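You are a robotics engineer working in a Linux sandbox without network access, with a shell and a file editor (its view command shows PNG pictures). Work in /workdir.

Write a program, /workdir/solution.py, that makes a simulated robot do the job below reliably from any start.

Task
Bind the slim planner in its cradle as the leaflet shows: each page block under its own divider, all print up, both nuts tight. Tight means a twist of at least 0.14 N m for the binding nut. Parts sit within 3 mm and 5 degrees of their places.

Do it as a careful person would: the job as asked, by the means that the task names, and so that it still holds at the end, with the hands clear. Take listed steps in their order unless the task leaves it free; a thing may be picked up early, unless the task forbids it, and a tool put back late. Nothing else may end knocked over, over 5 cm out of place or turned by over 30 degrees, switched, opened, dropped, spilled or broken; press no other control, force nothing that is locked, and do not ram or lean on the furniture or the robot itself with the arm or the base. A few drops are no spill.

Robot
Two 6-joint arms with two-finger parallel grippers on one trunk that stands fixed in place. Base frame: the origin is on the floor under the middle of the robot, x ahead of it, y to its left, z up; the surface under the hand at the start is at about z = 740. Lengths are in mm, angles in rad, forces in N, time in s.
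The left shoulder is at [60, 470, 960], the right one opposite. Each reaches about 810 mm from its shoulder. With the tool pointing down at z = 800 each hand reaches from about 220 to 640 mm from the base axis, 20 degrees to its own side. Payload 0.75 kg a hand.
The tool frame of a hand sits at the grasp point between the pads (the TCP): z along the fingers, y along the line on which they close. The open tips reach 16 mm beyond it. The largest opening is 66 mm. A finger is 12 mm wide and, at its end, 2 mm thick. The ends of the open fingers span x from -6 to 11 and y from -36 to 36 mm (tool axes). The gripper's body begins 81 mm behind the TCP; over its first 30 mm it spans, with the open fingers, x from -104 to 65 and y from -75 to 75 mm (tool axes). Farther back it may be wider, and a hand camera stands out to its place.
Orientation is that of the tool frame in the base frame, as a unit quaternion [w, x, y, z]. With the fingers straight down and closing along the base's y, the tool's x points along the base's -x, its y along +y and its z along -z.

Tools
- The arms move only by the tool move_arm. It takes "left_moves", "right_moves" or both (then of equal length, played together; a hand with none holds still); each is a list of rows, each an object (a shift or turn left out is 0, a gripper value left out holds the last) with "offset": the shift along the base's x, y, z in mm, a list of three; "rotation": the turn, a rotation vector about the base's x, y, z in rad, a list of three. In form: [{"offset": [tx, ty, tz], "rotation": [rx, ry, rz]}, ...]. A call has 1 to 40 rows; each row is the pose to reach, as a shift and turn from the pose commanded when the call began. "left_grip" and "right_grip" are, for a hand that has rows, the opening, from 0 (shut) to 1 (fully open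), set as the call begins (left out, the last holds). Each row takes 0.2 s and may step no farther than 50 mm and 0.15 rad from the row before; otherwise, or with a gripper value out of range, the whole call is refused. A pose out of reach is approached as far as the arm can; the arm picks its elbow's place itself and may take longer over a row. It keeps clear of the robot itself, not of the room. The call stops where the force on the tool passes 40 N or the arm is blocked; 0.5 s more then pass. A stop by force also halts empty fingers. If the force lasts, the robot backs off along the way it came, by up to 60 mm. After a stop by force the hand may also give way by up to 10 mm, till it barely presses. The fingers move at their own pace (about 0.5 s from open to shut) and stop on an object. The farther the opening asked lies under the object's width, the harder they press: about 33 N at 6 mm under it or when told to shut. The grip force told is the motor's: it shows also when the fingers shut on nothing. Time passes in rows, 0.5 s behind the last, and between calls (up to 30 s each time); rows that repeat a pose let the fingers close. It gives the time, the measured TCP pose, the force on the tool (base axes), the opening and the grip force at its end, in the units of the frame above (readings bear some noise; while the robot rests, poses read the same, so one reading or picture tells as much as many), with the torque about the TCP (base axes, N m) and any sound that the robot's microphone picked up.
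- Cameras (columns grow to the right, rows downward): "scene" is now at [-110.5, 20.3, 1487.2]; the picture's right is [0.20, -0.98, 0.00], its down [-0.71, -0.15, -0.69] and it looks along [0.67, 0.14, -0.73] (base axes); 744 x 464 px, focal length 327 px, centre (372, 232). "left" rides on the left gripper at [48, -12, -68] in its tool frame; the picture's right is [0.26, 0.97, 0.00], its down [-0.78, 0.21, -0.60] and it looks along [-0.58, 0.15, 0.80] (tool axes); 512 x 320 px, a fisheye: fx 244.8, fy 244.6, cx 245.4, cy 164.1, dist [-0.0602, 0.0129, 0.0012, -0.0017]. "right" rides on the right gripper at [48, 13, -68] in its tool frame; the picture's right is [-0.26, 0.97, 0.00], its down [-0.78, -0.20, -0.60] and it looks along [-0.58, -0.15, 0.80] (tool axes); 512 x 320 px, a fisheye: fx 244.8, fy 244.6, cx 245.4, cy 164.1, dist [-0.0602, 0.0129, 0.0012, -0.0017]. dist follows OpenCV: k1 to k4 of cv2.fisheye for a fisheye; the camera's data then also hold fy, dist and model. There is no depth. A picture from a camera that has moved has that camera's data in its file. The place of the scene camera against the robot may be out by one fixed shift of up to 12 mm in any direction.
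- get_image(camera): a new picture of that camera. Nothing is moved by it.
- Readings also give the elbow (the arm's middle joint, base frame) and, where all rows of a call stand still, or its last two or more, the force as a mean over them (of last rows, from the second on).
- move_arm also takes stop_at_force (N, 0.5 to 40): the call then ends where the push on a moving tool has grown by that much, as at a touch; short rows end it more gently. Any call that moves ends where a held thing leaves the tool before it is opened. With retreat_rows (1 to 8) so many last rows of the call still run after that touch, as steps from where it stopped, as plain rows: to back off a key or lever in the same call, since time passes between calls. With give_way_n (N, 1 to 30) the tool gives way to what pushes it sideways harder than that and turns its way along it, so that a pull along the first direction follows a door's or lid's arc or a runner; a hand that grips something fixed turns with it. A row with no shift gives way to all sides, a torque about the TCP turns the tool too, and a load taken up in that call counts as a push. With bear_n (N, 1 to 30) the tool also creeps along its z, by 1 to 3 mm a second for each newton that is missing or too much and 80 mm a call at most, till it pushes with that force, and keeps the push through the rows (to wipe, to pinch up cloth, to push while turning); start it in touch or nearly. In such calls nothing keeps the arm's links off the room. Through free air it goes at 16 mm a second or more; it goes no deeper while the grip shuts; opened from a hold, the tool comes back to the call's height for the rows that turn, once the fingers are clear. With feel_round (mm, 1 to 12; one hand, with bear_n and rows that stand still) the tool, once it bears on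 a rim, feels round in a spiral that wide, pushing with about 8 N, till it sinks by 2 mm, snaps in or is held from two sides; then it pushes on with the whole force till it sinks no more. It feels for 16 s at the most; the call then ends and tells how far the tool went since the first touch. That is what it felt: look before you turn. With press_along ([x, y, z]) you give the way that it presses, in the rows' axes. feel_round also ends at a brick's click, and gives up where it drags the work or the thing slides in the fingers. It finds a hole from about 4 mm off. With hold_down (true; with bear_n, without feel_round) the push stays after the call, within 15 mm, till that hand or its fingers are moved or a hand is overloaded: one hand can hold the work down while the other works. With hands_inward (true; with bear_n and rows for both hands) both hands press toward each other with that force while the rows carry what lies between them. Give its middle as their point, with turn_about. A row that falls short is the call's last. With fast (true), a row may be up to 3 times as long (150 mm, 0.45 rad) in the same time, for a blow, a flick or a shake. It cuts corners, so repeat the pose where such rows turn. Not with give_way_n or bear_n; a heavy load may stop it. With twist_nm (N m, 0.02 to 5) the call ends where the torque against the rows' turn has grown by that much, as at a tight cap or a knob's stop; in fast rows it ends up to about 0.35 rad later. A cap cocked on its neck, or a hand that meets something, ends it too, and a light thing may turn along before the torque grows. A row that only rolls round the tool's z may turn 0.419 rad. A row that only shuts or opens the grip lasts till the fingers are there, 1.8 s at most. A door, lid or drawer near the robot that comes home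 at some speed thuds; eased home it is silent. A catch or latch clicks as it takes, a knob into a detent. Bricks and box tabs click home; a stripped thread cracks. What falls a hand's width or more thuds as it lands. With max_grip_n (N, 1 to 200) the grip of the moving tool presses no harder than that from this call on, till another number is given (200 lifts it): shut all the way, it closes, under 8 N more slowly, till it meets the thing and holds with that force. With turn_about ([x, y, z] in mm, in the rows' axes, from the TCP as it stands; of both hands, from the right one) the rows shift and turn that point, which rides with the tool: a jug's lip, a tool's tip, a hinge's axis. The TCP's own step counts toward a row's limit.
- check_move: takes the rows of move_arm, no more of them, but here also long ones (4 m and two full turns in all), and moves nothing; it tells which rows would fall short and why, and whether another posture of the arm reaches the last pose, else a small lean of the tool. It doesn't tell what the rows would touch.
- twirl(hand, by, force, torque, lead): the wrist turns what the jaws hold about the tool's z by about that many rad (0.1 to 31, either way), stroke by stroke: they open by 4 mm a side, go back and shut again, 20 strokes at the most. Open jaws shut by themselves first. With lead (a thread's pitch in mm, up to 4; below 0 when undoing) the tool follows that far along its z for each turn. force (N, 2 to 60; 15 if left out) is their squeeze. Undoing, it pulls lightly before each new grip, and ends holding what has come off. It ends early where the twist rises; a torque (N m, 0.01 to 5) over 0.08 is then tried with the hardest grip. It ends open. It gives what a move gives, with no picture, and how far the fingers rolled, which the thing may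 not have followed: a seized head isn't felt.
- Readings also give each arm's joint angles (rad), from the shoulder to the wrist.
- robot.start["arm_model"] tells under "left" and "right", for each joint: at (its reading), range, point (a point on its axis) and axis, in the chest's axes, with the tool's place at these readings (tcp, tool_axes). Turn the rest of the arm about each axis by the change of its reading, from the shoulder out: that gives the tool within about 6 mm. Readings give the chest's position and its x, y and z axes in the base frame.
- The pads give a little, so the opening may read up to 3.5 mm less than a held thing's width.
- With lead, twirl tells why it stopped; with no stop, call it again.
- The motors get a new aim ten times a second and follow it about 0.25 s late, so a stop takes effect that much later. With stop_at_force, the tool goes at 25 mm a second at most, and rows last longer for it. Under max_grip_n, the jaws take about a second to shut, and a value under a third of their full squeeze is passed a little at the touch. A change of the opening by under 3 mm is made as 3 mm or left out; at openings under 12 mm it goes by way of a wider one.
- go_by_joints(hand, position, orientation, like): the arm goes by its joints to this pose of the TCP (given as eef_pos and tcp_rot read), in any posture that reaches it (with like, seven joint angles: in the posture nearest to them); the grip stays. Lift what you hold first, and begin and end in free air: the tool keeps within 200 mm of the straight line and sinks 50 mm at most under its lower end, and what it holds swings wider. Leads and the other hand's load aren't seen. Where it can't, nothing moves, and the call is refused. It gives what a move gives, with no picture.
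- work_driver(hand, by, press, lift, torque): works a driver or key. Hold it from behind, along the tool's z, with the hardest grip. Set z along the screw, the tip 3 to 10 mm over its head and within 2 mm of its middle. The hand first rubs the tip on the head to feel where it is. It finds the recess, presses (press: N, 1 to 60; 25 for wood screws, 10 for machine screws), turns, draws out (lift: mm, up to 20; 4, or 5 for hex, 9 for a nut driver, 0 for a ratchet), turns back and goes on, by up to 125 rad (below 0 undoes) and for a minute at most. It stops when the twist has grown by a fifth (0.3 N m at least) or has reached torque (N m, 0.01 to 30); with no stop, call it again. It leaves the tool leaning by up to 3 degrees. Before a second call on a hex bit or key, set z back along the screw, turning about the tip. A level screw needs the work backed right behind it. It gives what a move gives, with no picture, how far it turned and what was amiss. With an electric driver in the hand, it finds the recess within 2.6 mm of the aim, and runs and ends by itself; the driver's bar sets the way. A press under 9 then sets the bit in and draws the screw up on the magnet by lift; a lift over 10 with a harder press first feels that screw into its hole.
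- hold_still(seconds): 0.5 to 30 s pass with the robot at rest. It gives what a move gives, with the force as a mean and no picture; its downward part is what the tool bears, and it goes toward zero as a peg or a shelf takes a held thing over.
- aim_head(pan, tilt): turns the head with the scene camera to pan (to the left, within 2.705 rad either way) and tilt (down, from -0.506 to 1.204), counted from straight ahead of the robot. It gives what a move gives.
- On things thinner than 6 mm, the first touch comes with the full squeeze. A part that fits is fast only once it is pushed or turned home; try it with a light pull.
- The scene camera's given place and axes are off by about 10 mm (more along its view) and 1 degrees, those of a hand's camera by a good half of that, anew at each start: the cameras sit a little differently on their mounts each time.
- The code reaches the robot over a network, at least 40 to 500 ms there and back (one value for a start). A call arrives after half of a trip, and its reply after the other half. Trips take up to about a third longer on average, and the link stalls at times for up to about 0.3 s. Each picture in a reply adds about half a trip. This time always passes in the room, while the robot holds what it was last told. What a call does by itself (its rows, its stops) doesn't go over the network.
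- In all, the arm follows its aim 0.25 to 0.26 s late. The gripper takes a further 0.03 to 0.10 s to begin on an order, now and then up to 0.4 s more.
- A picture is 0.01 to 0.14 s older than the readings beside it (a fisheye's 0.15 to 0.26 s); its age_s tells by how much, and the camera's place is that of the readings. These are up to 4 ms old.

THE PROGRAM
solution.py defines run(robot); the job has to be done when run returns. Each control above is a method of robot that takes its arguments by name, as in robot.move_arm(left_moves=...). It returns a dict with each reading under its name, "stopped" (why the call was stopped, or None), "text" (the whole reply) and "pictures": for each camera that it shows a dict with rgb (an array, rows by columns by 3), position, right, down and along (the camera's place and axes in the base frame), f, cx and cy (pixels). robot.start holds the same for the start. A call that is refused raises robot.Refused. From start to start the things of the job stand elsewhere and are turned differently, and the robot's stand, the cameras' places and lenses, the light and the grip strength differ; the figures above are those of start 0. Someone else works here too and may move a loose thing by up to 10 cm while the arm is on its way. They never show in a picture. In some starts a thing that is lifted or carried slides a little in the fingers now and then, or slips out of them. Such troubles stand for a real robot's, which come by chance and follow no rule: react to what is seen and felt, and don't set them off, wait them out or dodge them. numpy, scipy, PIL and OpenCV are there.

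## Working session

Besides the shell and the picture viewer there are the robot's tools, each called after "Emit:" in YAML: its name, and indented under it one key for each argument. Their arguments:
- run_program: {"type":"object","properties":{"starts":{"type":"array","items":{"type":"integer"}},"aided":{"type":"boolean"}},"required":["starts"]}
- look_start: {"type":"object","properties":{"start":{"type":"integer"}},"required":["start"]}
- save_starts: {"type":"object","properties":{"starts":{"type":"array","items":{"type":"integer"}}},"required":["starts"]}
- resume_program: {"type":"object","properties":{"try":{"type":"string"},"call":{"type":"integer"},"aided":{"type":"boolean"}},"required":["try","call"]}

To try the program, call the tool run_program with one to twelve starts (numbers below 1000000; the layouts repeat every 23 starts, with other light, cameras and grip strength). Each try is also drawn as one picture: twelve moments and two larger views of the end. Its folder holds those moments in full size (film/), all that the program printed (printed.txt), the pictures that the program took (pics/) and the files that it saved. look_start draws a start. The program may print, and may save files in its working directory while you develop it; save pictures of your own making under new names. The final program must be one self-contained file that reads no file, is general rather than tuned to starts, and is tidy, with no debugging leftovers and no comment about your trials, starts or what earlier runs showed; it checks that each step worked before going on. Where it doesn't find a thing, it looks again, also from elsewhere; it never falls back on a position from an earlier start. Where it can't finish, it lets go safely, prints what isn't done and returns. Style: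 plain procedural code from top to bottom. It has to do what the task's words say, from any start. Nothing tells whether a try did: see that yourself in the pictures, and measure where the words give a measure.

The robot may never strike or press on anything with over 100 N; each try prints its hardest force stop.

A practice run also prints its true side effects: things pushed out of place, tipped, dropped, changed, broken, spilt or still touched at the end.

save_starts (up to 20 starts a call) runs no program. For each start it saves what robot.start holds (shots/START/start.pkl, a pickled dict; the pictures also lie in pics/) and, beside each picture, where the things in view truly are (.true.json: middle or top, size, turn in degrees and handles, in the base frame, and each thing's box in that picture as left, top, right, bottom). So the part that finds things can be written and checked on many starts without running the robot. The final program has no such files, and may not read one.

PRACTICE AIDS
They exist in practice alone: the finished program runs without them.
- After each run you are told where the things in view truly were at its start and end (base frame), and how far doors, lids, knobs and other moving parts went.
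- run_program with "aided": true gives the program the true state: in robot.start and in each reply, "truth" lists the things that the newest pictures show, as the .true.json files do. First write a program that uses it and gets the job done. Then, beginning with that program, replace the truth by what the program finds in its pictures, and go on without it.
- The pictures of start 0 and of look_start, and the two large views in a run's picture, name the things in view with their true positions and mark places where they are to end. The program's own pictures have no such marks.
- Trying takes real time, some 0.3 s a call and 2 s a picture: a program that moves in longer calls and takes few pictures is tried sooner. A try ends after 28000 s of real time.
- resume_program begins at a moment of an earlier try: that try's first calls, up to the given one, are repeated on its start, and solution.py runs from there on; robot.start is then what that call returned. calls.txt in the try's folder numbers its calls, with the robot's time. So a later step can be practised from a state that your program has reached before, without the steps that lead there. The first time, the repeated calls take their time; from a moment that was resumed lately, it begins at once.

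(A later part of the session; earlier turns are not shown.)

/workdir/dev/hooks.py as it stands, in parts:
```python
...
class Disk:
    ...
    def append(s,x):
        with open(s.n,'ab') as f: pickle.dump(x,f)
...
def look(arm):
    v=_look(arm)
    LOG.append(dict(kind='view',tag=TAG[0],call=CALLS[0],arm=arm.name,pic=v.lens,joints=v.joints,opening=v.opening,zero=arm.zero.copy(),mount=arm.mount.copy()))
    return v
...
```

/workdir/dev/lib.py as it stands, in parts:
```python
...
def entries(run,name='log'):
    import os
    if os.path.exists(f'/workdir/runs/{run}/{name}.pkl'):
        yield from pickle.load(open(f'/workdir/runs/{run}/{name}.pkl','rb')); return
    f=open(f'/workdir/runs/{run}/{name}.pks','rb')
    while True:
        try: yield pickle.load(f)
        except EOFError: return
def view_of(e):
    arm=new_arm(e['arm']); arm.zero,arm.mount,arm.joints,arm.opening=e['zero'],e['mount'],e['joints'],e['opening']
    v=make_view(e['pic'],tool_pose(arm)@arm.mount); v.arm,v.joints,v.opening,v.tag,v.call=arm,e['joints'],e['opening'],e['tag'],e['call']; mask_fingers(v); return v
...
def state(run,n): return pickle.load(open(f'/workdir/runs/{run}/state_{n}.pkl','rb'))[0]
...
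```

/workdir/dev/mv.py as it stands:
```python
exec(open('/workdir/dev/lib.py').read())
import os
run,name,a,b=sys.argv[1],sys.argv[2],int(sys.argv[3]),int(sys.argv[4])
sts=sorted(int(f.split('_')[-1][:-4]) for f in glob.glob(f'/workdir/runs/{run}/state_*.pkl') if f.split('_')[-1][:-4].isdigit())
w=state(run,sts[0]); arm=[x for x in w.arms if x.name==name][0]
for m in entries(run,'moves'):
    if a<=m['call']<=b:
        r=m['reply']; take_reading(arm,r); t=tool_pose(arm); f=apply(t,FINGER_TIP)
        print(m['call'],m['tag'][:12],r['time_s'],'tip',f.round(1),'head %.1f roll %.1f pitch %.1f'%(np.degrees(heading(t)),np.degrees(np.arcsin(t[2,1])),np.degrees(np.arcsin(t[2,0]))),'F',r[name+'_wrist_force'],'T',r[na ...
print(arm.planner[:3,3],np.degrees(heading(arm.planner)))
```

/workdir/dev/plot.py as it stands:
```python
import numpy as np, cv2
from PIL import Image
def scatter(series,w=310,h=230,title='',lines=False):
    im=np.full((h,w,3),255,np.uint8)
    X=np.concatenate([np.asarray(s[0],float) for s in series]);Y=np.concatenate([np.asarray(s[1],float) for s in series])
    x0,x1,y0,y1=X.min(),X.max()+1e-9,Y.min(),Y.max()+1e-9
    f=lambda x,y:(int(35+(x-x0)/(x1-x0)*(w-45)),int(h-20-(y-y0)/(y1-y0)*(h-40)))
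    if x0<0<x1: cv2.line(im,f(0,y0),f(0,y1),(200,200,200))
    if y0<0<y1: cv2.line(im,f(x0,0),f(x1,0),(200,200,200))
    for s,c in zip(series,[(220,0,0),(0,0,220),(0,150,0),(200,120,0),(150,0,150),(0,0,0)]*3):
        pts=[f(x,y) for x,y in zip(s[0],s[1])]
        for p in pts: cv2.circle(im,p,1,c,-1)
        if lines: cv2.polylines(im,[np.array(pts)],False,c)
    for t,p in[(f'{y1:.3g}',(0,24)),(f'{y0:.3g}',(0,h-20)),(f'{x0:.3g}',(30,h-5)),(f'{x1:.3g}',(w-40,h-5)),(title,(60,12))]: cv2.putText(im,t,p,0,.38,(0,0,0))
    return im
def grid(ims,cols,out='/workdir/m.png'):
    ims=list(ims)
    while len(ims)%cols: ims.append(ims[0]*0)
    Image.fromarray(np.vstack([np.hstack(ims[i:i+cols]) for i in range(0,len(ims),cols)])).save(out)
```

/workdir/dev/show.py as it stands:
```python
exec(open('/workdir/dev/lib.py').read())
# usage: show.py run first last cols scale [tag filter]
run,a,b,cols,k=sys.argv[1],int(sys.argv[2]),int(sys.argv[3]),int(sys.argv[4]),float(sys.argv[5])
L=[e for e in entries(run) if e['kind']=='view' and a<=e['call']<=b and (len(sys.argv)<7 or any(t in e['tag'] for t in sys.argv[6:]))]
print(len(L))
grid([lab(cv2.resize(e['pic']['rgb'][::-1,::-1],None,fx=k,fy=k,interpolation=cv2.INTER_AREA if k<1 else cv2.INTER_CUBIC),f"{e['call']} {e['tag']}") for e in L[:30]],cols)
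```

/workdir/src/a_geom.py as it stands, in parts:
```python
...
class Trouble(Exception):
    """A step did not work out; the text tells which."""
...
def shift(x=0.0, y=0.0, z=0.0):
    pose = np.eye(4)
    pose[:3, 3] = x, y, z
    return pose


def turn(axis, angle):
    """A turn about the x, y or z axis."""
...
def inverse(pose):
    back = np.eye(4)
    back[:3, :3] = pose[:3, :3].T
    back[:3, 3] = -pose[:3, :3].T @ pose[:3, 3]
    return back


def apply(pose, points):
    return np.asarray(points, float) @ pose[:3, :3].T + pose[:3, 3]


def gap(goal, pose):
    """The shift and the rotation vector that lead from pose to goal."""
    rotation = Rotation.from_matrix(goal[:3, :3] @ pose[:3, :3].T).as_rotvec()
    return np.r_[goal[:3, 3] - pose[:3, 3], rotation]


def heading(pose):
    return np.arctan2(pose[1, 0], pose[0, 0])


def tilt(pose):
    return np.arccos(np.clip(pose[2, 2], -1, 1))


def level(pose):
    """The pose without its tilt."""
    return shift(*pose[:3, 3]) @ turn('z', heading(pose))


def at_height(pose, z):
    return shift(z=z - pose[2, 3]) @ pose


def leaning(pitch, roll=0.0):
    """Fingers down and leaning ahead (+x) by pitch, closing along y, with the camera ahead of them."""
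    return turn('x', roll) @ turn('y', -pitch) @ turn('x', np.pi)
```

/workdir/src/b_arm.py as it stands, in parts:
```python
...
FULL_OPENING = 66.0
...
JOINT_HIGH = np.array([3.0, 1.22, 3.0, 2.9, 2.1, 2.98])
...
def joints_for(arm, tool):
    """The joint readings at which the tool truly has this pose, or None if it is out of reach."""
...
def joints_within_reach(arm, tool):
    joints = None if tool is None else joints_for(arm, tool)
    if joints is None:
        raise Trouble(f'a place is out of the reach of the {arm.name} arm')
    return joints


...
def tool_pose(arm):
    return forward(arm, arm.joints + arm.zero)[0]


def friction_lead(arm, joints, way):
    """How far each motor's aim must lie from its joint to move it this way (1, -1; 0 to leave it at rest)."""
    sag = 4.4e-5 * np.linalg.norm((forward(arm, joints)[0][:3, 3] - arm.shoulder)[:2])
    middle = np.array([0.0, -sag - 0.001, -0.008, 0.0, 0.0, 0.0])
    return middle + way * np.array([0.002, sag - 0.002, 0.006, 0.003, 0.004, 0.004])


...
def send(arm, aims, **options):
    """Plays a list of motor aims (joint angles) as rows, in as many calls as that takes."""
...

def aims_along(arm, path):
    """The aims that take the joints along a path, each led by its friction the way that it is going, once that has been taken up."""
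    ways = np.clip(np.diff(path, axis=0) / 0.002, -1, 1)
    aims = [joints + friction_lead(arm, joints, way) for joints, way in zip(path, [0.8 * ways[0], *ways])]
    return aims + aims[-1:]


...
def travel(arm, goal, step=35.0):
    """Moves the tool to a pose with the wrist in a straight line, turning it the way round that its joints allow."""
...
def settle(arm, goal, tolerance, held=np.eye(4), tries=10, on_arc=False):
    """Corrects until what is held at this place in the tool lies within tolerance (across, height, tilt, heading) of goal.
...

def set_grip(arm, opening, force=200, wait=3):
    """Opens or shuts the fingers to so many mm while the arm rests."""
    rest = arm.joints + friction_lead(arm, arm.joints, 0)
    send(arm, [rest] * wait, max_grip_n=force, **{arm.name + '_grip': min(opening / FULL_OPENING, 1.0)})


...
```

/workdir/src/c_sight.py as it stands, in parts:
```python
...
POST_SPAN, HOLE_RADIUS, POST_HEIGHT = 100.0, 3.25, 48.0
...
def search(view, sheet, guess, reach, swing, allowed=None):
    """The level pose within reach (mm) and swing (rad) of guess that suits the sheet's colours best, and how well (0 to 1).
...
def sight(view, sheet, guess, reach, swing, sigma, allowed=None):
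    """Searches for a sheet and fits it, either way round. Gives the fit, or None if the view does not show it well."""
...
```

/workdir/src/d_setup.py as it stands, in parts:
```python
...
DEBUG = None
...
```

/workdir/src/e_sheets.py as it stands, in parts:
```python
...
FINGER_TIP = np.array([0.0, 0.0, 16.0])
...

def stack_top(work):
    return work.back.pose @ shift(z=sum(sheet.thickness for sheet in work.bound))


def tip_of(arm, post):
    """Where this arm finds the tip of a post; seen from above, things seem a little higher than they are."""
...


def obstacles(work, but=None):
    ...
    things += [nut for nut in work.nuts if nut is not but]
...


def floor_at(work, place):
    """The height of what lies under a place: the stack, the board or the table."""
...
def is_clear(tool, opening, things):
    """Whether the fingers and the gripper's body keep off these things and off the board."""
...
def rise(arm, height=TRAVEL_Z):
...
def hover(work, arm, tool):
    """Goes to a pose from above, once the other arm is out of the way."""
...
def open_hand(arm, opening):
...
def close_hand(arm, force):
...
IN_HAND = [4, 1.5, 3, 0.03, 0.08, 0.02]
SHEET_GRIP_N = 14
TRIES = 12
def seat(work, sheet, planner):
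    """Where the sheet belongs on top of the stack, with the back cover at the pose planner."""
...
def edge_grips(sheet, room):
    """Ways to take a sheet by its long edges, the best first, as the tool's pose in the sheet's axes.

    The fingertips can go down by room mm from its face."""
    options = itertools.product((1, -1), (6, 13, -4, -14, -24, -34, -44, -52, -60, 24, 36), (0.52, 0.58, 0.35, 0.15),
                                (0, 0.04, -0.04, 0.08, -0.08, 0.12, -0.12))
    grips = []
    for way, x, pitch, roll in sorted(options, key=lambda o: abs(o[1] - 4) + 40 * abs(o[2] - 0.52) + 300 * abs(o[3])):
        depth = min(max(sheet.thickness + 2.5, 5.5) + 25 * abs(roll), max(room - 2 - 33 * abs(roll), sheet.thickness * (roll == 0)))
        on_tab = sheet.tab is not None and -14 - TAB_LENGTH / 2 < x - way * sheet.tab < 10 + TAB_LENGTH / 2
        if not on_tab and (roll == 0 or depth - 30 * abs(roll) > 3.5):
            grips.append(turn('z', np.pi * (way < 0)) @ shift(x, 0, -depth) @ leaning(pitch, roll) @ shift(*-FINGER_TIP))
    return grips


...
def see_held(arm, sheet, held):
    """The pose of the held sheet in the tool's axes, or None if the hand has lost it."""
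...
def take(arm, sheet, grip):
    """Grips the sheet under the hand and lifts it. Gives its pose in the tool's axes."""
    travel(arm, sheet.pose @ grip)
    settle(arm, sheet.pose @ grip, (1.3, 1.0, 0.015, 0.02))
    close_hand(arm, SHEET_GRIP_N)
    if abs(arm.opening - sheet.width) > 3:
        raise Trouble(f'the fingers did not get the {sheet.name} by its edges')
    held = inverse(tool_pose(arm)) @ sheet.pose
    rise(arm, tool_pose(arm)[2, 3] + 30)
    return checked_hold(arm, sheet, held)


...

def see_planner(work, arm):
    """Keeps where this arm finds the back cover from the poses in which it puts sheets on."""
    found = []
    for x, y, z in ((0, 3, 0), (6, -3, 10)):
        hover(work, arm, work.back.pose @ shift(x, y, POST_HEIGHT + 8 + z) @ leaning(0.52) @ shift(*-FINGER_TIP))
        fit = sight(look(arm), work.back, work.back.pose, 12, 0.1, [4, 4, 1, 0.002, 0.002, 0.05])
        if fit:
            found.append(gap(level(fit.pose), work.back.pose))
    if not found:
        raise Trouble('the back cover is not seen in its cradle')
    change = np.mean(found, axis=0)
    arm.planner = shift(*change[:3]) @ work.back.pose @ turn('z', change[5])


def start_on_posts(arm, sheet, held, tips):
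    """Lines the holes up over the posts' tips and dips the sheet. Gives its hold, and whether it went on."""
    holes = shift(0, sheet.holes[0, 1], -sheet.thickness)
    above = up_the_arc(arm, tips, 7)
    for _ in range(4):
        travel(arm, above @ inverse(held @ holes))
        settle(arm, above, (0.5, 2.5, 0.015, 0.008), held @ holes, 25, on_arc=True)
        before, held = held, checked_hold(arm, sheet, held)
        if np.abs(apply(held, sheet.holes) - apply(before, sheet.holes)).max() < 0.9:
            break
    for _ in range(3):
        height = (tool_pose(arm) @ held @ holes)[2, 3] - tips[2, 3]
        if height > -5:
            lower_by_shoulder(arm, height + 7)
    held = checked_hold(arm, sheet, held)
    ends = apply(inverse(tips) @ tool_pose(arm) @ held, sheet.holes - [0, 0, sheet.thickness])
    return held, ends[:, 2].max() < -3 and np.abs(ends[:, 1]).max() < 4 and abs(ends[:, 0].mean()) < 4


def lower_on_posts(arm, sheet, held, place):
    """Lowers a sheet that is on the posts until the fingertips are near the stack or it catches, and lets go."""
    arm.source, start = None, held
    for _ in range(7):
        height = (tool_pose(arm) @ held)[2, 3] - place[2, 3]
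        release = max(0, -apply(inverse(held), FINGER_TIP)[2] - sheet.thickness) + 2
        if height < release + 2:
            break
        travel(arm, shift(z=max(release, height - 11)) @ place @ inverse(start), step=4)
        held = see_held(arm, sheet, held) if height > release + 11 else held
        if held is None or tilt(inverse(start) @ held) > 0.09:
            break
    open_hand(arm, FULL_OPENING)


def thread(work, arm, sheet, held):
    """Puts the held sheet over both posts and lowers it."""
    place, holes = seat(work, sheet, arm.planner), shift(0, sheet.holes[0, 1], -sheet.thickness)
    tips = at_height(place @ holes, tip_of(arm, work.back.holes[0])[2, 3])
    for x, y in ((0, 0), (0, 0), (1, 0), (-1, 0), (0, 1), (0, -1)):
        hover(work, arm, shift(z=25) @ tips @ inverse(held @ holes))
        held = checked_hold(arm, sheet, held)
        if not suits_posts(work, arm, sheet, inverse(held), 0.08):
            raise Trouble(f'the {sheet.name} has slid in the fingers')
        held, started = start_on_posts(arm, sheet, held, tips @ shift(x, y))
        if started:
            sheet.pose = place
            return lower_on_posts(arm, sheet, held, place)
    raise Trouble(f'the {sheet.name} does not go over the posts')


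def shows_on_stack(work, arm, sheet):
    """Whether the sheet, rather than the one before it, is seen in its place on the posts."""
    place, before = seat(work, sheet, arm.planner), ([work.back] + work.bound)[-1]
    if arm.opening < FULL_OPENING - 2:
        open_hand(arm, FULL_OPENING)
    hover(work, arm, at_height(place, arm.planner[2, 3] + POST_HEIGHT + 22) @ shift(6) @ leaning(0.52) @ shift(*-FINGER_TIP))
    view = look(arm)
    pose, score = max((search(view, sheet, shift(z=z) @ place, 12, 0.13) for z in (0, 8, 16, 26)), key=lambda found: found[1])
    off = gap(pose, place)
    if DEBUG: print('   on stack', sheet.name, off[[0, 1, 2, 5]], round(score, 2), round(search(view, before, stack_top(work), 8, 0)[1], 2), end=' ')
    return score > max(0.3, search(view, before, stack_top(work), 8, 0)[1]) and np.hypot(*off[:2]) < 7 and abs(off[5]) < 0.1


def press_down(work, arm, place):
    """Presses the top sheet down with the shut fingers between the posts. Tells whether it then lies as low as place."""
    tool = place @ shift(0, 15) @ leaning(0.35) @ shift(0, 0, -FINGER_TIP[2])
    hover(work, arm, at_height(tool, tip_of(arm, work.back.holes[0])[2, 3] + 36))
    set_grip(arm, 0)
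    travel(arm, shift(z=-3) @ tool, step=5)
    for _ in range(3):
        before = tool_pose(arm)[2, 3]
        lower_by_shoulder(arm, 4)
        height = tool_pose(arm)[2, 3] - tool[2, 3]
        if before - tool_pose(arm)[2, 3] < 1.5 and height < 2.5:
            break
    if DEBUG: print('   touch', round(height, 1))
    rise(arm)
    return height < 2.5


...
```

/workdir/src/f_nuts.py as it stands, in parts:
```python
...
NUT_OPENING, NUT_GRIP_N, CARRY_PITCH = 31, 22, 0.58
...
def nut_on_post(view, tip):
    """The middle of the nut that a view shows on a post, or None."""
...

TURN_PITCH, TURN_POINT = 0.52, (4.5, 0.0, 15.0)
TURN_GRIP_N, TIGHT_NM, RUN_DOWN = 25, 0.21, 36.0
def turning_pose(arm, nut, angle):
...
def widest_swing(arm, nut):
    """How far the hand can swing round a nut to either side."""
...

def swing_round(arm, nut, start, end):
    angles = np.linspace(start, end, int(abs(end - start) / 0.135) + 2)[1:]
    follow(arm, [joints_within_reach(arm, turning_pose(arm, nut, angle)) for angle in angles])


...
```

```bash
cd /workdir && python3 - <<'E'
p='src/b_arm.py'; s=open(p).read()
s=s.replace('''def aims_along(arm, path):''','''def aims_along(arm, path, share=1.0):''').replace("ways = np.clip(np.diff(path, axis=0) / 0.002, -1, 1)","ways = share * np.clip(np.diff(path, axis=0) / 0.002, -1, 1)")
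s=s.replace('''def set_grip(arm, opening, force=200, wait=3):
    """Opens or shuts the fingers to so many mm while the arm rests."""
    rest = arm.joints + friction_lead(arm, arm.joints, 0)
    send(arm, [rest] * wait, max_grip_n=force, **{arm.name + '_grip': min(opening / FULL_OPENING, 1.0)})
''','''def grip_order(arm, opening, force=200):
    return {arm.name + '_grip': min(opening / FULL_OPENING, 1.0), 'max_grip_n': force}


def set_grip(arm, opening, force=200, wait=3):
    """Opens or shuts the fingers to so many mm while the arm rests."""
    send(arm, [arm.joints + friction_lead(arm, arm.joints, 0)] * wait, **grip_order(arm, opening, force))
''')
open(p,'w').write(s)

p='src/f_nuts.py'; s=open(p).read()
old=s[s.index("def swing_round("):]
new='''def swing_round(arm, nut, start, end, wait=0, **grip):
    """Swings the hand round a nut, after waiting some rows for the fingers. The aims depend on the nut alone, so swings repeat closely."""
    angles = np.linspace(start, end, int(abs(end - start) / 0.135) + 2)
    path = [joints_within_reach(arm, turning_pose(arm, nut, angle)) for angle in angles]
    send(arm, [arm.aim] * wait + aims_along(arm, path, 0.83), **grip)


def twists_on_swing(arm, nut, swing, stops, **first):
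    """Swings the hand clockwise round a nut. Gives the twist (N m) about the post as read at so many stops on the way."""
    twists, angles = [], np.linspace(swing, -swing, stops + 1)
    for start, end in zip(angles, angles[1:]):
        swing_round(arm, nut, start, end, **({} if twists else first))
        twists.append(-np.dot(arm.reply[arm.name + '_wrist_torque'], tool_pose(arm)[:3, 2]) / np.cos(TURN_PITCH))
    return np.array(twists)


def stroke(arm, nut, swing, force, stops):
    """Grips the nut and turns it by one swing, bearing down so as not to lift the planner; lets go and swings back. Gives the twists."""
    settle(arm, turning_pose(arm, nut, swing), (2.5, 2.5, 0.05, 0.2))
    twists = twists_on_swing(arm, shift(z=-2.5) @ nut, swing, stops, wait=4, **grip_order(arm, 0, force))
    if not 15 < arm.opening < 22:
        raise Trouble('the fingers missed the nut')
    swing_round(arm, nut, -swing, swing, wait=2 if stops == 1 else 5, **grip_order(arm, NUT_OPENING))
    return twists


def screw_down(work, post):
    """Runs the nut on a post down and turns it until it slips in the fingers at a twist well over what counts as tight."""
    arm = max(work.arms, key=lambda arm: widest_swing(arm, tip_of(arm, work.back.holes[1])))
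    follow_planner(work, arm)
    tip = tip_of(arm, post)
    swing, nut, peaks = widest_swing(arm, tip), shift(z=-2) @ tip, []
    open_hand(arm, NUT_OPENING)
    hover(work, arm, shift(z=20) @ turning_pose(arm, tip, swing))
    idle = np.median(twists_on_swing(arm, shift(z=20) @ tip, swing, 5))
    swing_round(arm, shift(z=20) @ tip, -swing, swing)
    for count in range(int(RUN_DOWN / swing) + 6):
        if count % 2 == 0:
            seen = nut_on_post(look(arm), at_height(nut, tip[2, 3]))
            nut = nut if seen is None else seen
        if count == 0:
            travel(arm, shift(z=2) @ turning_pose(arm, nut, swing), step=6)
            settle(arm, turning_pose(arm, nut, swing), (1.2, 1.3, 0.025, 0.1), tries=15)
        nearly_down = peaks or nut[2, 3] < tip[2, 3] - 3.8 or 2 * swing * count > RUN_DOWN
        twists = stroke(arm, nut, swing, TURN_GRIP_N + 6 * (len(peaks) > 2), int(swing / 0.085) if nearly_down or count == 0 else 1) - idle
        if DEBUG: print('   stroke', count, round(idle, 2), twists.max().round(2), end=';')
        peaks += [twists.max()] * int(twists.max() > 0.7 * TIGHT_NM)
        if np.sum(np.greater(peaks, TIGHT_NM)) >= 2:
            break
    else:
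        raise Trouble('a nut does not get tight')
    seen = nut_on_post(look(arm), at_height(nut, tip[2, 3]))
    rise(arm)
    if (nut if seen is None else seen)[2, 3] > tip[2, 3] - 1.2:
        raise Trouble('a nut binds before it is down on the cover')
'''
s=s.replace(old,new).replace("TURN_PITCH, TURN_POINT = 0.52,","TURN_PITCH, TURN_POINT = 0.6,")
open(p,'w').write(s)

p='src/e_sheets.py'; s=open(p).read()
old=s[s.index("def see_planner("):s.index("def start_on_posts(")]
new='''def see_planner(work, arm, guess):
    """The back cover's pose as this arm finds it by the top sheet, from the poses in which it puts sheets on; or None."""
    top, found = top_sheet(work), []
    on_top = shift(*work.back.holes[0] - top.holes[0]) @ inverse(work.back.pose) @ stack_top(work)
    if arm.opening < FULL_OPENING - 2:
        open_hand(arm, FULL_OPENING)
    for x, y, z in ((0, 3, 0), (6, -3, 10)):
        hover(work, arm, guess @ shift(x, y, POST_HEIGHT + 8 + z + 14 * bool(work.bound)) @ leaning(0.52) @ shift(*-FINGER_TIP))
        fit = sight(look(arm), top, guess @ on_top, 16, 0.1, [4, 4, 1, 0.002, 0.002, 0.05])
        if fit:
            found.append(gap(level(fit.pose) @ inverse(on_top), guess))
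    change = np.mean(found, axis=0) if found else None
    return None if change is None else shift(*change[:3]) @ guess @ turn('z', change[5])


def follow_planner(work, arm):
    """Looks whether the planner has shifted by more than its sheets' play, and if so keeps its new place."""
    seen = see_planner(work, arm, arm.planner)
    if seen is not None and 1.8 < np.linalg.norm((apply(seen, work.back.holes) - apply(arm.planner, work.back.holes))[:, :2], axis=1).max() < 25:
        moved = at_height(seen, arm.planner[2, 3]) @ inverse(arm.planner)
        work.back.pose = moved @ work.back.pose
        for each in work.arms:
            each.planner = moved @ each.planner


'''
s=s.replace(old,new)
s=s.replace('''def stack_top(work):''','''def top_sheet(work):
    return work.bound[-1] if work.bound else work.back


def stack_top(work):''')
old=s[s.index("def lower_on_posts("):s.index("def thread(")]
new='''def lower_on_posts(arm, sheet, held, place):
    """Lowers a sheet that is on the posts until the fingertips are near the stack or it catches, and lets go."""
    arm.source, start, height = None, held, np.inf
    tool = shift(*(place - tool_pose(arm) @ held)[:3, 3]) @ tool_pose(arm)
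    for _ in range(7):
        off = (tool_pose(arm) @ held - place)[:3, 3]
        release = max(0, -apply(inverse(held), FINGER_TIP)[2] - sheet.thickness) + 2
        if off[2] < release + 2 or (height < np.inf and (off[2] > height - 2 or np.hypot(*off[:2]) > 4)):
            break
        height = off[2]
        travel(arm, shift(z=max(release, height - 11)) @ tool, step=4)
        held = see_held(arm, sheet, held) if height > release + 11 else held
        if held is None or tilt(inverse(start) @ held) > 0.09:
            break
    open_hand(arm, FULL_OPENING)


'''
s=s.replace(old,new)
s=s.replace("place, before = seat(work, sheet, arm.planner), ([work.back] + work.bound)[-1]","place, before = seat(work, sheet, arm.planner), top_sheet(work)")
s=s.replace("pose, score = max((search(view, sheet, shift(z=z) @ place, 12, 0.13) for z in (0, 8, 16, 26)), key=lambda found: found[1])",
"""heights = np.arange(place[2, 3], arm.planner[2, 3] + POST_HEIGHT + sheet.thickness, 8)
    pose, score = max((search(view, sheet, at_height(place, z), 12, 0.13) for z in heights), key=lambda found: found[1])""")
s=s.replace("tool = place @ shift(0, 15) @ leaning(0.35)","tool = place @ shift(0, 15) @ turn('z', -0.6 * arm.side) @ leaning(0.35)")
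open(p,'w').write(s)

p='src/g_job.py'; s=open(p).read()
s=s.replace('''        see_planner(work, arm)
''','''        arm.planner = see_planner(work, arm, work.back.pose)
        if arm.planner is None:
            raise Trouble('the back cover is not seen in its cradle')
''')
open(p,'w').write(s)
E
cat > dev/t32.py <<'E'
exec(open('/workdir/dev/lib.py').read())
w=state('036_start4',486)
print([s.name for s in w.loose], [s.pose[:3,3] for s in w.loose], np.degrees(heading(w.loose[0].pose)))
sh=w.loose[0]; arm=w.arms[0]; print(arm.zero, arm.shoulder)
things=obstacles(w,sh)
for way,x,pitch,roll in itertools.product((1,-1),(-66,-60,-52,-44,-34,24,36,44,52,60),(0.52,0.35,0.58,0.7),(0,0.08,-0.08,0.12,-0.12,0.16,-0.16)):
    room=sh.pose[2,3]-floor_at(w,sh.pose[:3,3])
    depth = min(max(sh.thickness + 2.5, 5.5) + 25 * abs(roll), max(room - 2 - 33 * abs(roll), sh.thickness * (roll == 0)))
    g=turn('z', np.pi * (way < 0)) @ shift(x, 0, -depth) @ leaning(pitch, roll) @ shift(*-FINGER_TIP)
    JOINT_HIGH[1]=1.4
    j=joints_for(arm,sh.pose@g)
    if j is not None and j[1]<1.215 and is_clear(sh.pose@g,66,things): print(way,x,pitch,roll,round(depth,1),j.round(3))
E
python3 dev/t32.py | sed 's/  */ /g' | head -70
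```

```text
['blue block', 'blue divider', 'front cover'] [array([625.4 , 72.95, 763.35]), array([484.13, 118.38, 757.64]), array([ 626.67, -117.45, 757.85])] 89.24980520963923
[-0. -0. 0. 0.03 -0.04 0.12] [ 60. 470.1 960. ]
-1 -66 0.52 0.12 9.9 [0.39 1.18 0.66 0.48 1.09 1.6 ]
-1 -66 0.52 0.16 8.6 [0.39 1.14 0.75 0.49 1.01 1.56]
-1 -66 0.35 0.16 8.6 [0.45 1.18 0.6 0.25 1.12 1.76]
-1 -66 0.58 0.12 9.9 [0.37 1.17 0.7 0.56 1.06 1.52]
-1 -66 0.58 0.16 8.6 [0.38 1.13 0.78 0.57 0.99 1.48]
-1 -60 0.52 0.12 9.9 [0.4 1.2 0.62 0.47 1.1 1.61]
-1 -60 0.52 0.16 8.6 [0.4 1.15 0.72 0.48 1.02 1.58]
-1 -60 0.35 0.16 8.6 [0.46 1.21 0.56 0.25 1.14 1.78]
-1 -60 0.58 0.12 9.9 [0.38 1.19 0.67 0.56 1.07 1.54]
-1 -60 0.58 0.16 8.6 [0.39 1.15 0.76 0.57 1. 1.5 ]
-1 -52 0.52 0.16 8.6 [0.42 1.17 0.68 0.47 1.03 1.6 ]
-1 -52 0.58 0.12 9.9 [0.39 1.21 0.62 0.55 1.08 1.57]
-1 -52 0.58 0.16 8.6 [0.4 1.16 0.72 0.56 1.01 1.52]
-1 -44 0.52 0.16 8.6 [0.43 1.19 0.63 0.46 1.05 1.63]
-1 -44 0.58 0.16 8.6 [0.41 1.18 0.68 0.55 1.02 1.55]
-1 -34 0.58 0.16 8.6 [0.43 1.21 0.62 0.53 1.04 1.58]
```

```bash
cd /workdir && for s in 1 3 5 6 13; do f=runs/036_start$s/printed.txt; grep -A4 "blue block" $f | grep -v "on stack" | head -6 | cut -c1-170; echo; done
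```

```text
STATE 426 (689s) blue block
  [436] approach left tip [60.   -9.68] rest [486. 207. 179.]
  [447] settle failed (1.3, 1.0, 0.015, 0.02) [ 1.77 -0.6  -2.13  1.14  0.24 -0.66]
[456] Trying again: the left arm did not get through: stopped in row 5 (left hand): the held thing left the tool; the commanded pose is now the measured one.
While letting go: the left arm did not get through: stopped in row 1 (left hand): the held thing left the tool; the commanded pose is now the measured one.
--

STATE 412 (694s) blue block
  [423] approach left tip [34.   -9.72] rest [475. 212. 180.]
  [439] lay_down 
  [449] approach left tip [ 6.  -9.5] rest None
  [472] start_on_posts True [-0.6  1.5 -8.   1.7  0.4  0. ]
STATE 482 (831s) blue divider

STATE 426 (640s) blue block
  [437] approach left tip [ 52.   -10.39] rest [483. 212. 180.]
  [448] settle failed (1.3, 1.0, 0.015, 0.02) [ 3.02 -1.26 -1.55 -0.15  0.1  -0.09]
[457] Trying again: the left arm did not get through: stopped in row 4 (left hand): the held thing left the tool; the commanded pose is now the measured one.
  [482] relocate [ 480.63  212.15  764.83   -0.     -0.   -179.87]
--

STATE 462 (689s) blue block
  [472] approach left tip [ 34.   -10.23] rest [476. 214. 180.]
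  [483] settle failed (1.3, 1.0, 0.015, 0.02) [ 0.86 -2.21 -0.86  0.6   0.07 -0.08]
  [487]  slid [-0.4 -2.7  2.1 -0.4 -0.9 -0.8] open 50.6
  [500] lay_down 
--

STATE 416 (677s) blue block
  [427] approach left tip [ 52.   -10.78] rest [481. 210. 180.]
  [438] settle failed (1.3, 1.0, 0.015, 0.02) [ 1.5  -0.29 -1.93  1.57  0.31 -0.63]
  [453] lay_down 
  [463] approach left tip [ 6.  -9.5] rest None
--
```

```bash
cd /workdir && python3 dev/mv.py 036_start1 left 436 460 | cut -c1-150 | sed 's/  */ /g'; python3 dev/mv.py 036_start5 left 447 460 | cut -c1-150| sed 's/  */ /g'; grep -A14 "blue block" runs/036_start5/printed.txt | tail -9 | cut -c1-150;  grep -A14 "blue block" runs/036_start1/printed.txt | tail -10 | cut -c1-150
```

```text
437 562.9 tip [626.2 130.5 758.5] head -98.1 roll -11.0 pitch 33.0 F [-6.7, 1.8, 4.2] T [0.05, 0.22, -0.15] 66.1 
438 564.0 tip [626.8 131.1 758.3] head -97.1 roll -10.7 pitch 33.8 F [10.1, -3.0, 3.1] T [0.04, 0.31, -0.13] 65.7 
439 565.0 tip [626.9 130.8 758.6] head -97.4 roll -11.2 pitch 32.9 F [0.9, 0.1, 5.7] T [-0.05, 0.34, -0.12] 65.7 
440 566.0 tip [626.9 130. 759.1] head -97.9 roll -11.4 pitch 33.1 F [-6.8, 2.6, 5.9] T [0.06, 0.02, 0.0] 65.7 
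441 567.0 tip [626.9 129.7 759.1] head -97.8 roll -11.4 pitch 33.3 F [-2.4, 2.6, 5.6] T [-0.02, 0.09, -0.06] 65.7 
442 568.0 tip [626.7 130.2 758.3] head -96.6 roll -10.9 pitch 32.7 F [-0.7, -0.9, 2.1] T [-0.05, -0.04, 0.13] 65.4 
443 569.0 tip [626.7 129.8 759. ] head -98.1 roll -11.5 pitch 33.2 F [-0.6, 0.2, 4.9] T [0.0, 0.17, -0.1] 65.7 
444 570.1 tip [626.7 130.1 758.7] head -97.3 roll -11.2 pitch 33.5 F [10.4, -3.3, 3.8] T [-0.01, 0.33, -0.12] 65.7 
445 571.1 tip [626.5 130.2 758.2] head -96.9 roll -11.2 pitch 32.8 F [0.6, -0.1, 3.2] T [-0.12, 0.03, 0.11] 65.4 
446 572.1 tip [626.7 129.8 759.3] head -98.1 roll -11.7 pitch 33.1 F [-0.4, -0.8, 5.1] T [0.05, 0.25, -0.15] 66.1 
447 573.3 tip [627. 130. 759.] head -97.1 roll -11.2 pitch 33.3 F [-10.8, 3.6, 7.6] T [-0.06, 0.03, 0.14] 65.7 
448 575.1 tip [626.2 130. 758.1] head -96.8 roll -10.9 pitch 33.2 F [-3.2, 0.2, 0.2] T [-0.07, 0.0, 0.04] 50.5 
449 576.3 tip [625.5 130.6 787.4] head -97.0 roll -10.7 pitch 32.9 F [7.3, -3.4, -4.6] T [-0.05, -0.1, 0.06] 50.5 
452 lay_down 579.2 tip [626.6 132. 862. ] head -96.9 roll -10.7 pitch 32.4 F [-1.2, 0.5, -3.4] T [-0.04, -0.11, 0.09] 50.5 
453 lay_down 584.0 tip [349.2 268.2 856.9] head 138.4 roll -8.7 pitch 33.1 F [8.1, -3.7, -2.0] T [-0.02, 0.05, 0.01] 50.5 
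454 lay_down 588.9 tip [433. 236.9 860.8] head 7.5 roll -7.0 pitch 32.8 F [5.9, -5.2, -2.5] T [0.06, 0.08, 0.11] 50.5 
455 lay_down 590.1 tip [425.9 206.5 860.7] head -5.4 roll -6.5 pitch 33.0 F [5.9, -4.9, -2.8] T [0.07, 0.08, 0.14] 50.5 
456 lay_down 592.9 tip [425.5 206.5 791.2] head -5.0 roll -6.3 pitch 33.0 F [0.6, -0.5, 1.8] T [-0.06, 0.03, -0.01] 8.7 stopped in row 5 (left hand): 
457 let_go 594.0 tip [426. 206.2 791.7] head -4.9 roll -6.3 pitch 33.2 F [-0.4, 1.3, 1.3] T [-0.13, 0.05, -0.05] 0.4 stopped in row 1 (left hand): th
458 let_go 595.2 tip [426. 205.5 791.8] head -5.0 roll -6.3 pitch 33.1 F [0.2, -1.1, -2.6] T [0.09, -0.01, 0.11] 30.4 
459 let_go 596.6 tip [428.6 202. 866.8] head -5.0 roll -5.8 pitch 33.5 F [0.1, 0.3, -4.9] T [-0.12, -0.13, -0.1] 30.4 
[487.31 -5.87 768.84] -0.9823157587898494
447 555.7 tip [624.5 129.5 757.4] head -94.5 roll -6.8 pitch 29.0 F [-1.2, 0.3, 0.2] T [0.06, 0.09, -0.03] 65.9 
448 556.7 tip [624.6 127.2 758.4] head -94.2 roll -6.7 pitch 29.7 F [-7.1, 2.6, 1.2] T [0.05, -0.12, 0.0] 65.9 
449 558.4 tip [625.1 127.1 758.5] head -94.1 roll -6.7 pitch 29.7 F [-6.6, 2.4, 0.2] T [-0.02, -0.05, 0.02] 50.6 
450 559.6 tip [626.6 128.1 789.4] head -93.9 roll -6.8 pitch 29.4 F [8.7, -3.6, -3.9] T [-0.06, -0.14, 0.08] 50.6 
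453 lay_down 562.3 tip [627.3 128.7 862.6] head -93.8 roll -6.9 pitch 29.3 F [-1.2, 0.9, -3.9] T [-0.08, -0.12, 0.08] 50.6 
454 lay_down 567.1 tip [374.7 257.1 857.9] head 140.4 roll -6.8 pitch 29.8 F [7.1, -4.1, -2.2] T [-0.05, -0.01, 0.02] 50.2 
455 lay_down 571.8 tip [436.8 236.9 859.9] head 8.5 roll -6.9 pitch 29.4 F [4.6, -4.8, -2.4] T [0.1, 0.08, 0.13] 50.2 
456 lay_down 573.0 tip [430.9 210.8 858.7] head -4.2 roll -6.9 pitch 29.3 F [4.8, -5.0, -2.7] T [0.11, 0.12, 0.09] 50.2 
457 lay_down 575.8 tip [430.3 211.5 789.9] head -4.0 roll -6.5 pitch 29.8 F [0.1, 0.1, 0.6] T [0.05, 0.03, 0.05] 14.4 stopped in row 4 (left hand): th
458 let_go 577.3 tip [433.5 207.9 868.5] head -3.5 roll -5.8 pitch 30.4 F [0.9, 0.6, -3.4] T [-0.11, -0.07, -0.1] 0.0 
460 let_go 582.9 tip [375.4 287.2 865.2] head 121.6 roll -6.2 pitch 29.8 F [-7.0, 3.5, 0.9] T [-0.04, -0.14, 0.0] 0.0 
[485.95 -1.68 770.5 ] -0.3892108333692329
  [580] approach right tip [-34.    -6.97] rest [ 481. -119.   -0.]
  [586]  slid [ 0.8  0.6  2.3 -1.8 -0.2 -0. ] open 59.2
  [593] lay_down slid [-0.2 -0.1 -2.8 -0.2  3.5  0. ] open 59.2
  [597] lay_down 
  [606] approach right tip [ 6.  -5.5] rest None
  [630] start_on_posts slid [ 0.3 -0.   0.6 -0.1  2.2 -0. ] open 59.2
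  [630] start_on_posts True [-1.  -0.7 -8.9 -0.6  3.4  0.2]
   on stack front cover [0. 0. 0. 0.] 0.72 0.0    touch -2.6
STATE 639 (994s) nut 50.0
STATE 572 (967s) front cover
  [583] approach right tip [-34.  -7.] rest [ 481. -123.   -1.]
  [601] lay_down 
  [609] approach right tip [ 6.  -5.5] rest None
  [629] start_on_posts True [-0.6 -1.2 -8.7 -1.2 -0.7 -0.1]
   on stack front cover [0. 0. 0. 0.] 0.74 -0.0    touch -1.9
STATE 638 (1095s) nut 50.0
   on post [ 0.8 -0.2  1.3] 0.26 -0.55
  [652] find_nut [ 687.22 -318.58  749.94    0.      0.    -11.78]
  [662] approach_nut right [ 686.99 -319.35  749.61] tilt 0 pitch 0.58 heading -2 j [ 0.32  0.95  1.19 -0.42  0.45 -2.51]
```

```bash
cd /workdir && python3 dev/show.py 036_start5 430 490 3 1 && ls runs/036_start5/film
```

```text
6
00_0s.png
01_46s.png
02_97s.png
03_166s.png
04_258s.png
05_377s.png
06_519s.png
07_645s.png
08_796s.png
09_925s.png
10_1140s.png
11_1363s.png
```

View /workdir/m.png

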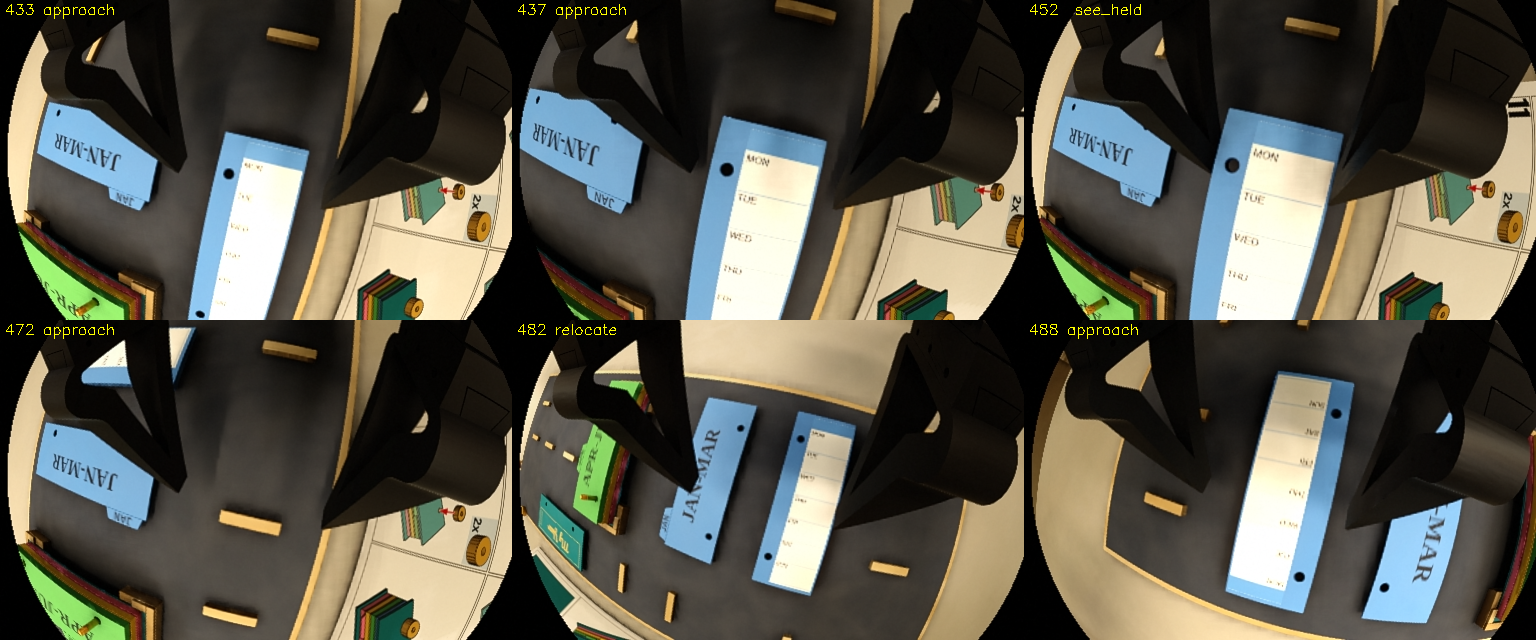

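```bash
cd /workdir && python3 - <<'E'
p='src/e_sheets.py'; s=open(p).read()
s=s.replace("(0, 0.04, -0.04, 0.08, -0.08, 0.12, -0.12))","(0, 0.04, -0.04, 0.08, -0.08, 0.12, -0.12, 0.16, -0.16))")
s=s.replace("depth - 30 * abs(roll) > 3.5","depth - 26 * abs(roll) > 3.2")
s=s.replace("SHEET_GRIP_N = 14","SHEET_GRIP_N, END_GRIP_N = 14, 32")
s=s.replace("    close_hand(arm, SHEET_GRIP_N)\n","    close_hand(arm, END_GRIP_N if 'block' in sheet.name and abs(apply(grip, FINGER_TIP)[0]) > 26 else SHEET_GRIP_N)\n")
open(p,'w').write(s)
E
ls shots | tr '\n' ' '; python3 - <<'E'
import json,glob,os
for d in sorted(glob.glob('/workdir/shots/*'),key=lambda d:int(os.path.basename(d))):
    seen={}
    for f in glob.glob(d+'/pics/*.true.json')+glob.glob(d+'/*.true.json'):
        j=json.load(open(f)); j=j if isinstance(j,list) else j.get('things',j)
        for t in j:
            if 'nut' in t['name']: seen[tuple(t['centre'])]=(t.get('yaw'),t.get('tilt'))
    print(os.path.basename(d),seen)
E
```

```text
0 1 10 11 12 13 14 15 16 17 18 19 2 23 24 25 26 27 28 29 3 30 31 32 33 34 35 36 37 38 39 4 40 41 42 5 6 7 8 9 0 {(674.0, -305.0, 754.0): (144.0, 0), (579.0, -237.0, 754.0): (-172.0, 0)}
1 {(690.0, -309.0, 745.0): (85.0, 0), (519.0, -358.0, 754.0): (116.0, 0)}
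2 {(648.0, -253.0, 754.0): (8.0, 0)}
3 {(628.0, -333.0, 754.0): (126.0, 0)}
4 {(685.0, -305.0, 745.0): (-14.0, 0), (645.0, -360.0, 754.0): (16.0, 0)}
5 {(668.0, -295.0, 754.0): (-22.0, 0), (593.0, -393.0, 745.0): (144.0, 0)}
6 {(653.0, -390.0, 749.0): (95.0, 29), (494.0, -394.0, 749.0): (5.0, 90)}
7 {(594.0, -236.0, 754.0): (-164.0, 0), (584.0, -325.0, 754.0): (124.0, 0)}
8 {(579.0, -235.0, 754.0): (-85.0, 0), (503.0, -372.0, 754.0): (-102.0, 0)}
9 {(645.0, -298.0, 754.0): (48.0, 0), (528.0, -362.0, 754.0): (-156.0, 0)}
10 {(587.0, -226.0, 754.0): (-59.0, 0), (514.0, -360.0, 754.0): (106.0, 0)}
11 {(466.0, -395.0, 745.0): (-78.0, 0), (588.0, -394.0, 745.0): (9.0, 0)}
12 {(599.0, -395.0, 745.0): (58.0, 0), (502.0, -374.0, 754.0): (-118.0, 0)}
13 {(686.0, -229.0, 749.0): (90.0, 90), (474.0, -364.0, 754.0): (-173.0, 0)}
14 {(624.0, -370.0, 754.0): (63.0, 0), (578.0, -393.0, 745.0): (-103.0, 0)}
15 {(641.0, -285.0, 754.0): (50.0, 0), (481.0, -392.0, 749.0): (1.0, 90)}
16 {(517.0, -365.0, 754.0): (-26.0, 0), (590.0, -321.0, 754.0): (114.0, 0)}
17 {(603.0, -240.0, 754.0): (-130.0, 0), (581.0, -368.0, 754.0): (169.0, 0)}
18 {(665.0, -245.0, 754.0): (103.0, 0), (501.0, -374.0, 754.0): (-111.0, 0)}
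19 {(659.0, -318.0, 754.0): (86.0, 0), (562.0, -392.0, 749.0): (4.0, 90)}
23 {(674.0, -305.0, 754.0): (144.0, 0), (579.0, -237.0, 754.0): (-172.0, 0)}
24 {(519.0, -358.0, 754.0): (116.0, 0)}
25 {(648.0, -253.0, 754.0): (8.0, 0), (646.0, -388.0, 750.0): (-145.0, 34)}
26 {(628.0, -333.0, 754.0): (126.0, 0), (525.0, -389.0, 749.0): (142.0, 32)}
27 {(685.0, -305.0, 745.0): (-14.0, 0), (645.0, -360.0, 754.0): (16.0, 0)}
28 {(668.0, -295.0, 754.0): (-22.0, 0), (593.0, -393.0, 745.0): (144.0, 0)}
29 {(653.0, -390.0, 749.0): (95.0, 29), (494.0, -393.0, 749.0): (5.0, 90)}
30 {(594.0, -236.0, 754.0): (-164.0, 0), (584.0, -325.0, 754.0): (124.0, 0)}
31 {(579.0, -235.0, 754.0): (-85.0, 0), (503.0, -372.0, 754.0): (-102.0, 0)}
32 {(645.0, -298.0, 754.0): (48.0, 0), (528.0, -362.0, 754.0): (-156.0, 0)}
33 {(587.0, -226.0, 754.0): (-59.0, 0), (514.0, -360.0, 754.0): (106.0, 0)}
34 {(466.0, -395.0, 745.0): (-78.0, 0), (588.0, -394.0, 745.0): (9.0, 0)}
35 {(599.0, -395.0, 745.0): (58.0, 0), (502.0, -374.0, 754.0): (-118.0, 0)}
36 {(686.0, -229.0, 749.0): (90.0, 90), (474.0, -364.0, 754.0): (-173.0, 0)}
37 {(624.0, -370.0, 754.0): (63.0, 0), (578.0, -393.0, 745.0): (-103.0, 0)}
38 {(641.0, -285.0, 754.0): (50.0, 0), (481.0, -392.0, 749.0): (1.0, 90)}
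39 {(517.0, -365.0, 754.0): (-26.0, 0), (590.0, -321.0, 754.0): (114.0, 0)}
40 {(603.0, -240.0, 754.0): (-130.0, 0), (581.0, -368.0, 754.0): (169.0, 0)}
41 {(665.0, -245.0, 754.0): (103.0, 0), (501.0, -374.0, 754.0): (-111.0, 0)}
42 {(659.0, -318.0, 754.0): (86.0, 0), (562.0, -392.0, 749.0): (4.0, 90)}
```

```bash
cd /workdir && cat > dev/t33.py <<'E'
exec(open('/workdir/dev/lib.py').read())
for run in ('036_start1','036_start5','036_start6','036_start13'):
    sts=sorted(int(f.split('_')[-1][:-4]) for f in glob.glob(f'/workdir/runs/{run}/state_*.pkl') if f.split('_')[-1][:-4].isdigit())
    vs=[e for e in entries(run) if e['kind']=='view' and e['tag']=='shows_on_stack']
    out=[]
    for e in vs:
        n=min(s for s in sts if s>e['call']); w=state(run,n); v=view_of(e); arm=[a for a in w.arms if a.name==e['arm']][0]
        top=top_sheet(w); on_top = shift(*w.back.holes[0] - top.holes[0]) @ inverse(w.back.pose) @ stack_top(w)
        fit=sight(v,top,arm.planner@shift(5,-6)@on_top,16,0.1,[4,4,1,0.002,0.002,0.05])
        if fit:
            seen=level(fit.pose)@inverse(on_top)
            out.append(f"{top.name[:9]} {(apply(seen,w.back.holes)-apply(arm.planner,w.back.holes))[:,:2].ravel().round(1)} {fit.share:.2f}")
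        else: out.append(top.name+' None')
    print(run,' | '.join(out))
E
python3 dev/t33.py | sed 's/  */ /g'; python3 -m pyflakes --version
```

```text
036_start1 pink bloc [1.2 1.1 1.1 0.5] 0.71 | pink divider None | yellow block None | yellow di [ 0.9 -0.9 0.9 -1.1] 0.86 | green blo [-0.1 -0.9 -0.1 -1.4] 0.91 | green div [ 0.1 -0.6 0.1 -0.8] 0.92 | blue bloc [ 1.1 -1. 1.1 -1.2] 0.88 | blue divider None | front cov [-0.3 -0.3 -0.3 0.2] 0.73
036_start5 pink bloc [0.2 1.5 0.2 1.1] 0.83 | pink divider None | yellow bl [-1.4 0.6 -1.4 1.2] 0.83 | yellow di [-0.8 -0.5 -0.8 -0.7] 0.77 | green blo [-1.4 0.9 -1.4 0.7] 0.97 | green div [-0.5 0.4 -0.5 0.4] 0.91 | blue bloc [-0.3 0.4 -0.3 0.8] 0.90 | blue divi [-0.2 1.6 -0.2 2.1] 0.74 | front cov [-1.2 1.1 -1.3 0.3] 0.76
036_start6 pink block None | pink bloc [ 0.1 -0.7 0.1 -0.2] 0.73 | pink divi [-2.6 1. -2.6 1.1] 0.74 | yellow bl [ 0.5 -0.7 0.5 -0.9] 0.84 | yellow di [ 0.6 -0.1 0.6 0.1] 0.76 | green blo [-0.2 0. -0.2 0. ] 0.92 | green div [-0.3 0.5 -0.3 -0.2] 0.94 | blue bloc [0. 0.4 0. 0.3] 0.93 | blue divi [-0.2 -0.4 -0.2 0.3] 0.86 | front cov [ 0. -0.3 0. 0.3] 0.90
036_start13 pink bloc [-0.3 -1.1 -0.3 -0.5] 0.86 | pink divider None | yellow bl [-0.4 -0.7 -0.4 -0.4] 0.87 | yellow di [ 0.5 -1.1 0.5 -1.1] 0.84 | green blo [-0.1 0.5 -0.1 0.8] 0.93 | green div [0.3 1. 0.3 1. ] 0.93 | blue bloc [ 0.3 -0.7 0.3 -1.1] 0.92 | blue divi [-0. -0.7 -0. -0.8] 0.85 | front cov [-0.4 -0.5 -0.4 -0.4] 0.71
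python3.13: No module named pyflakes
```

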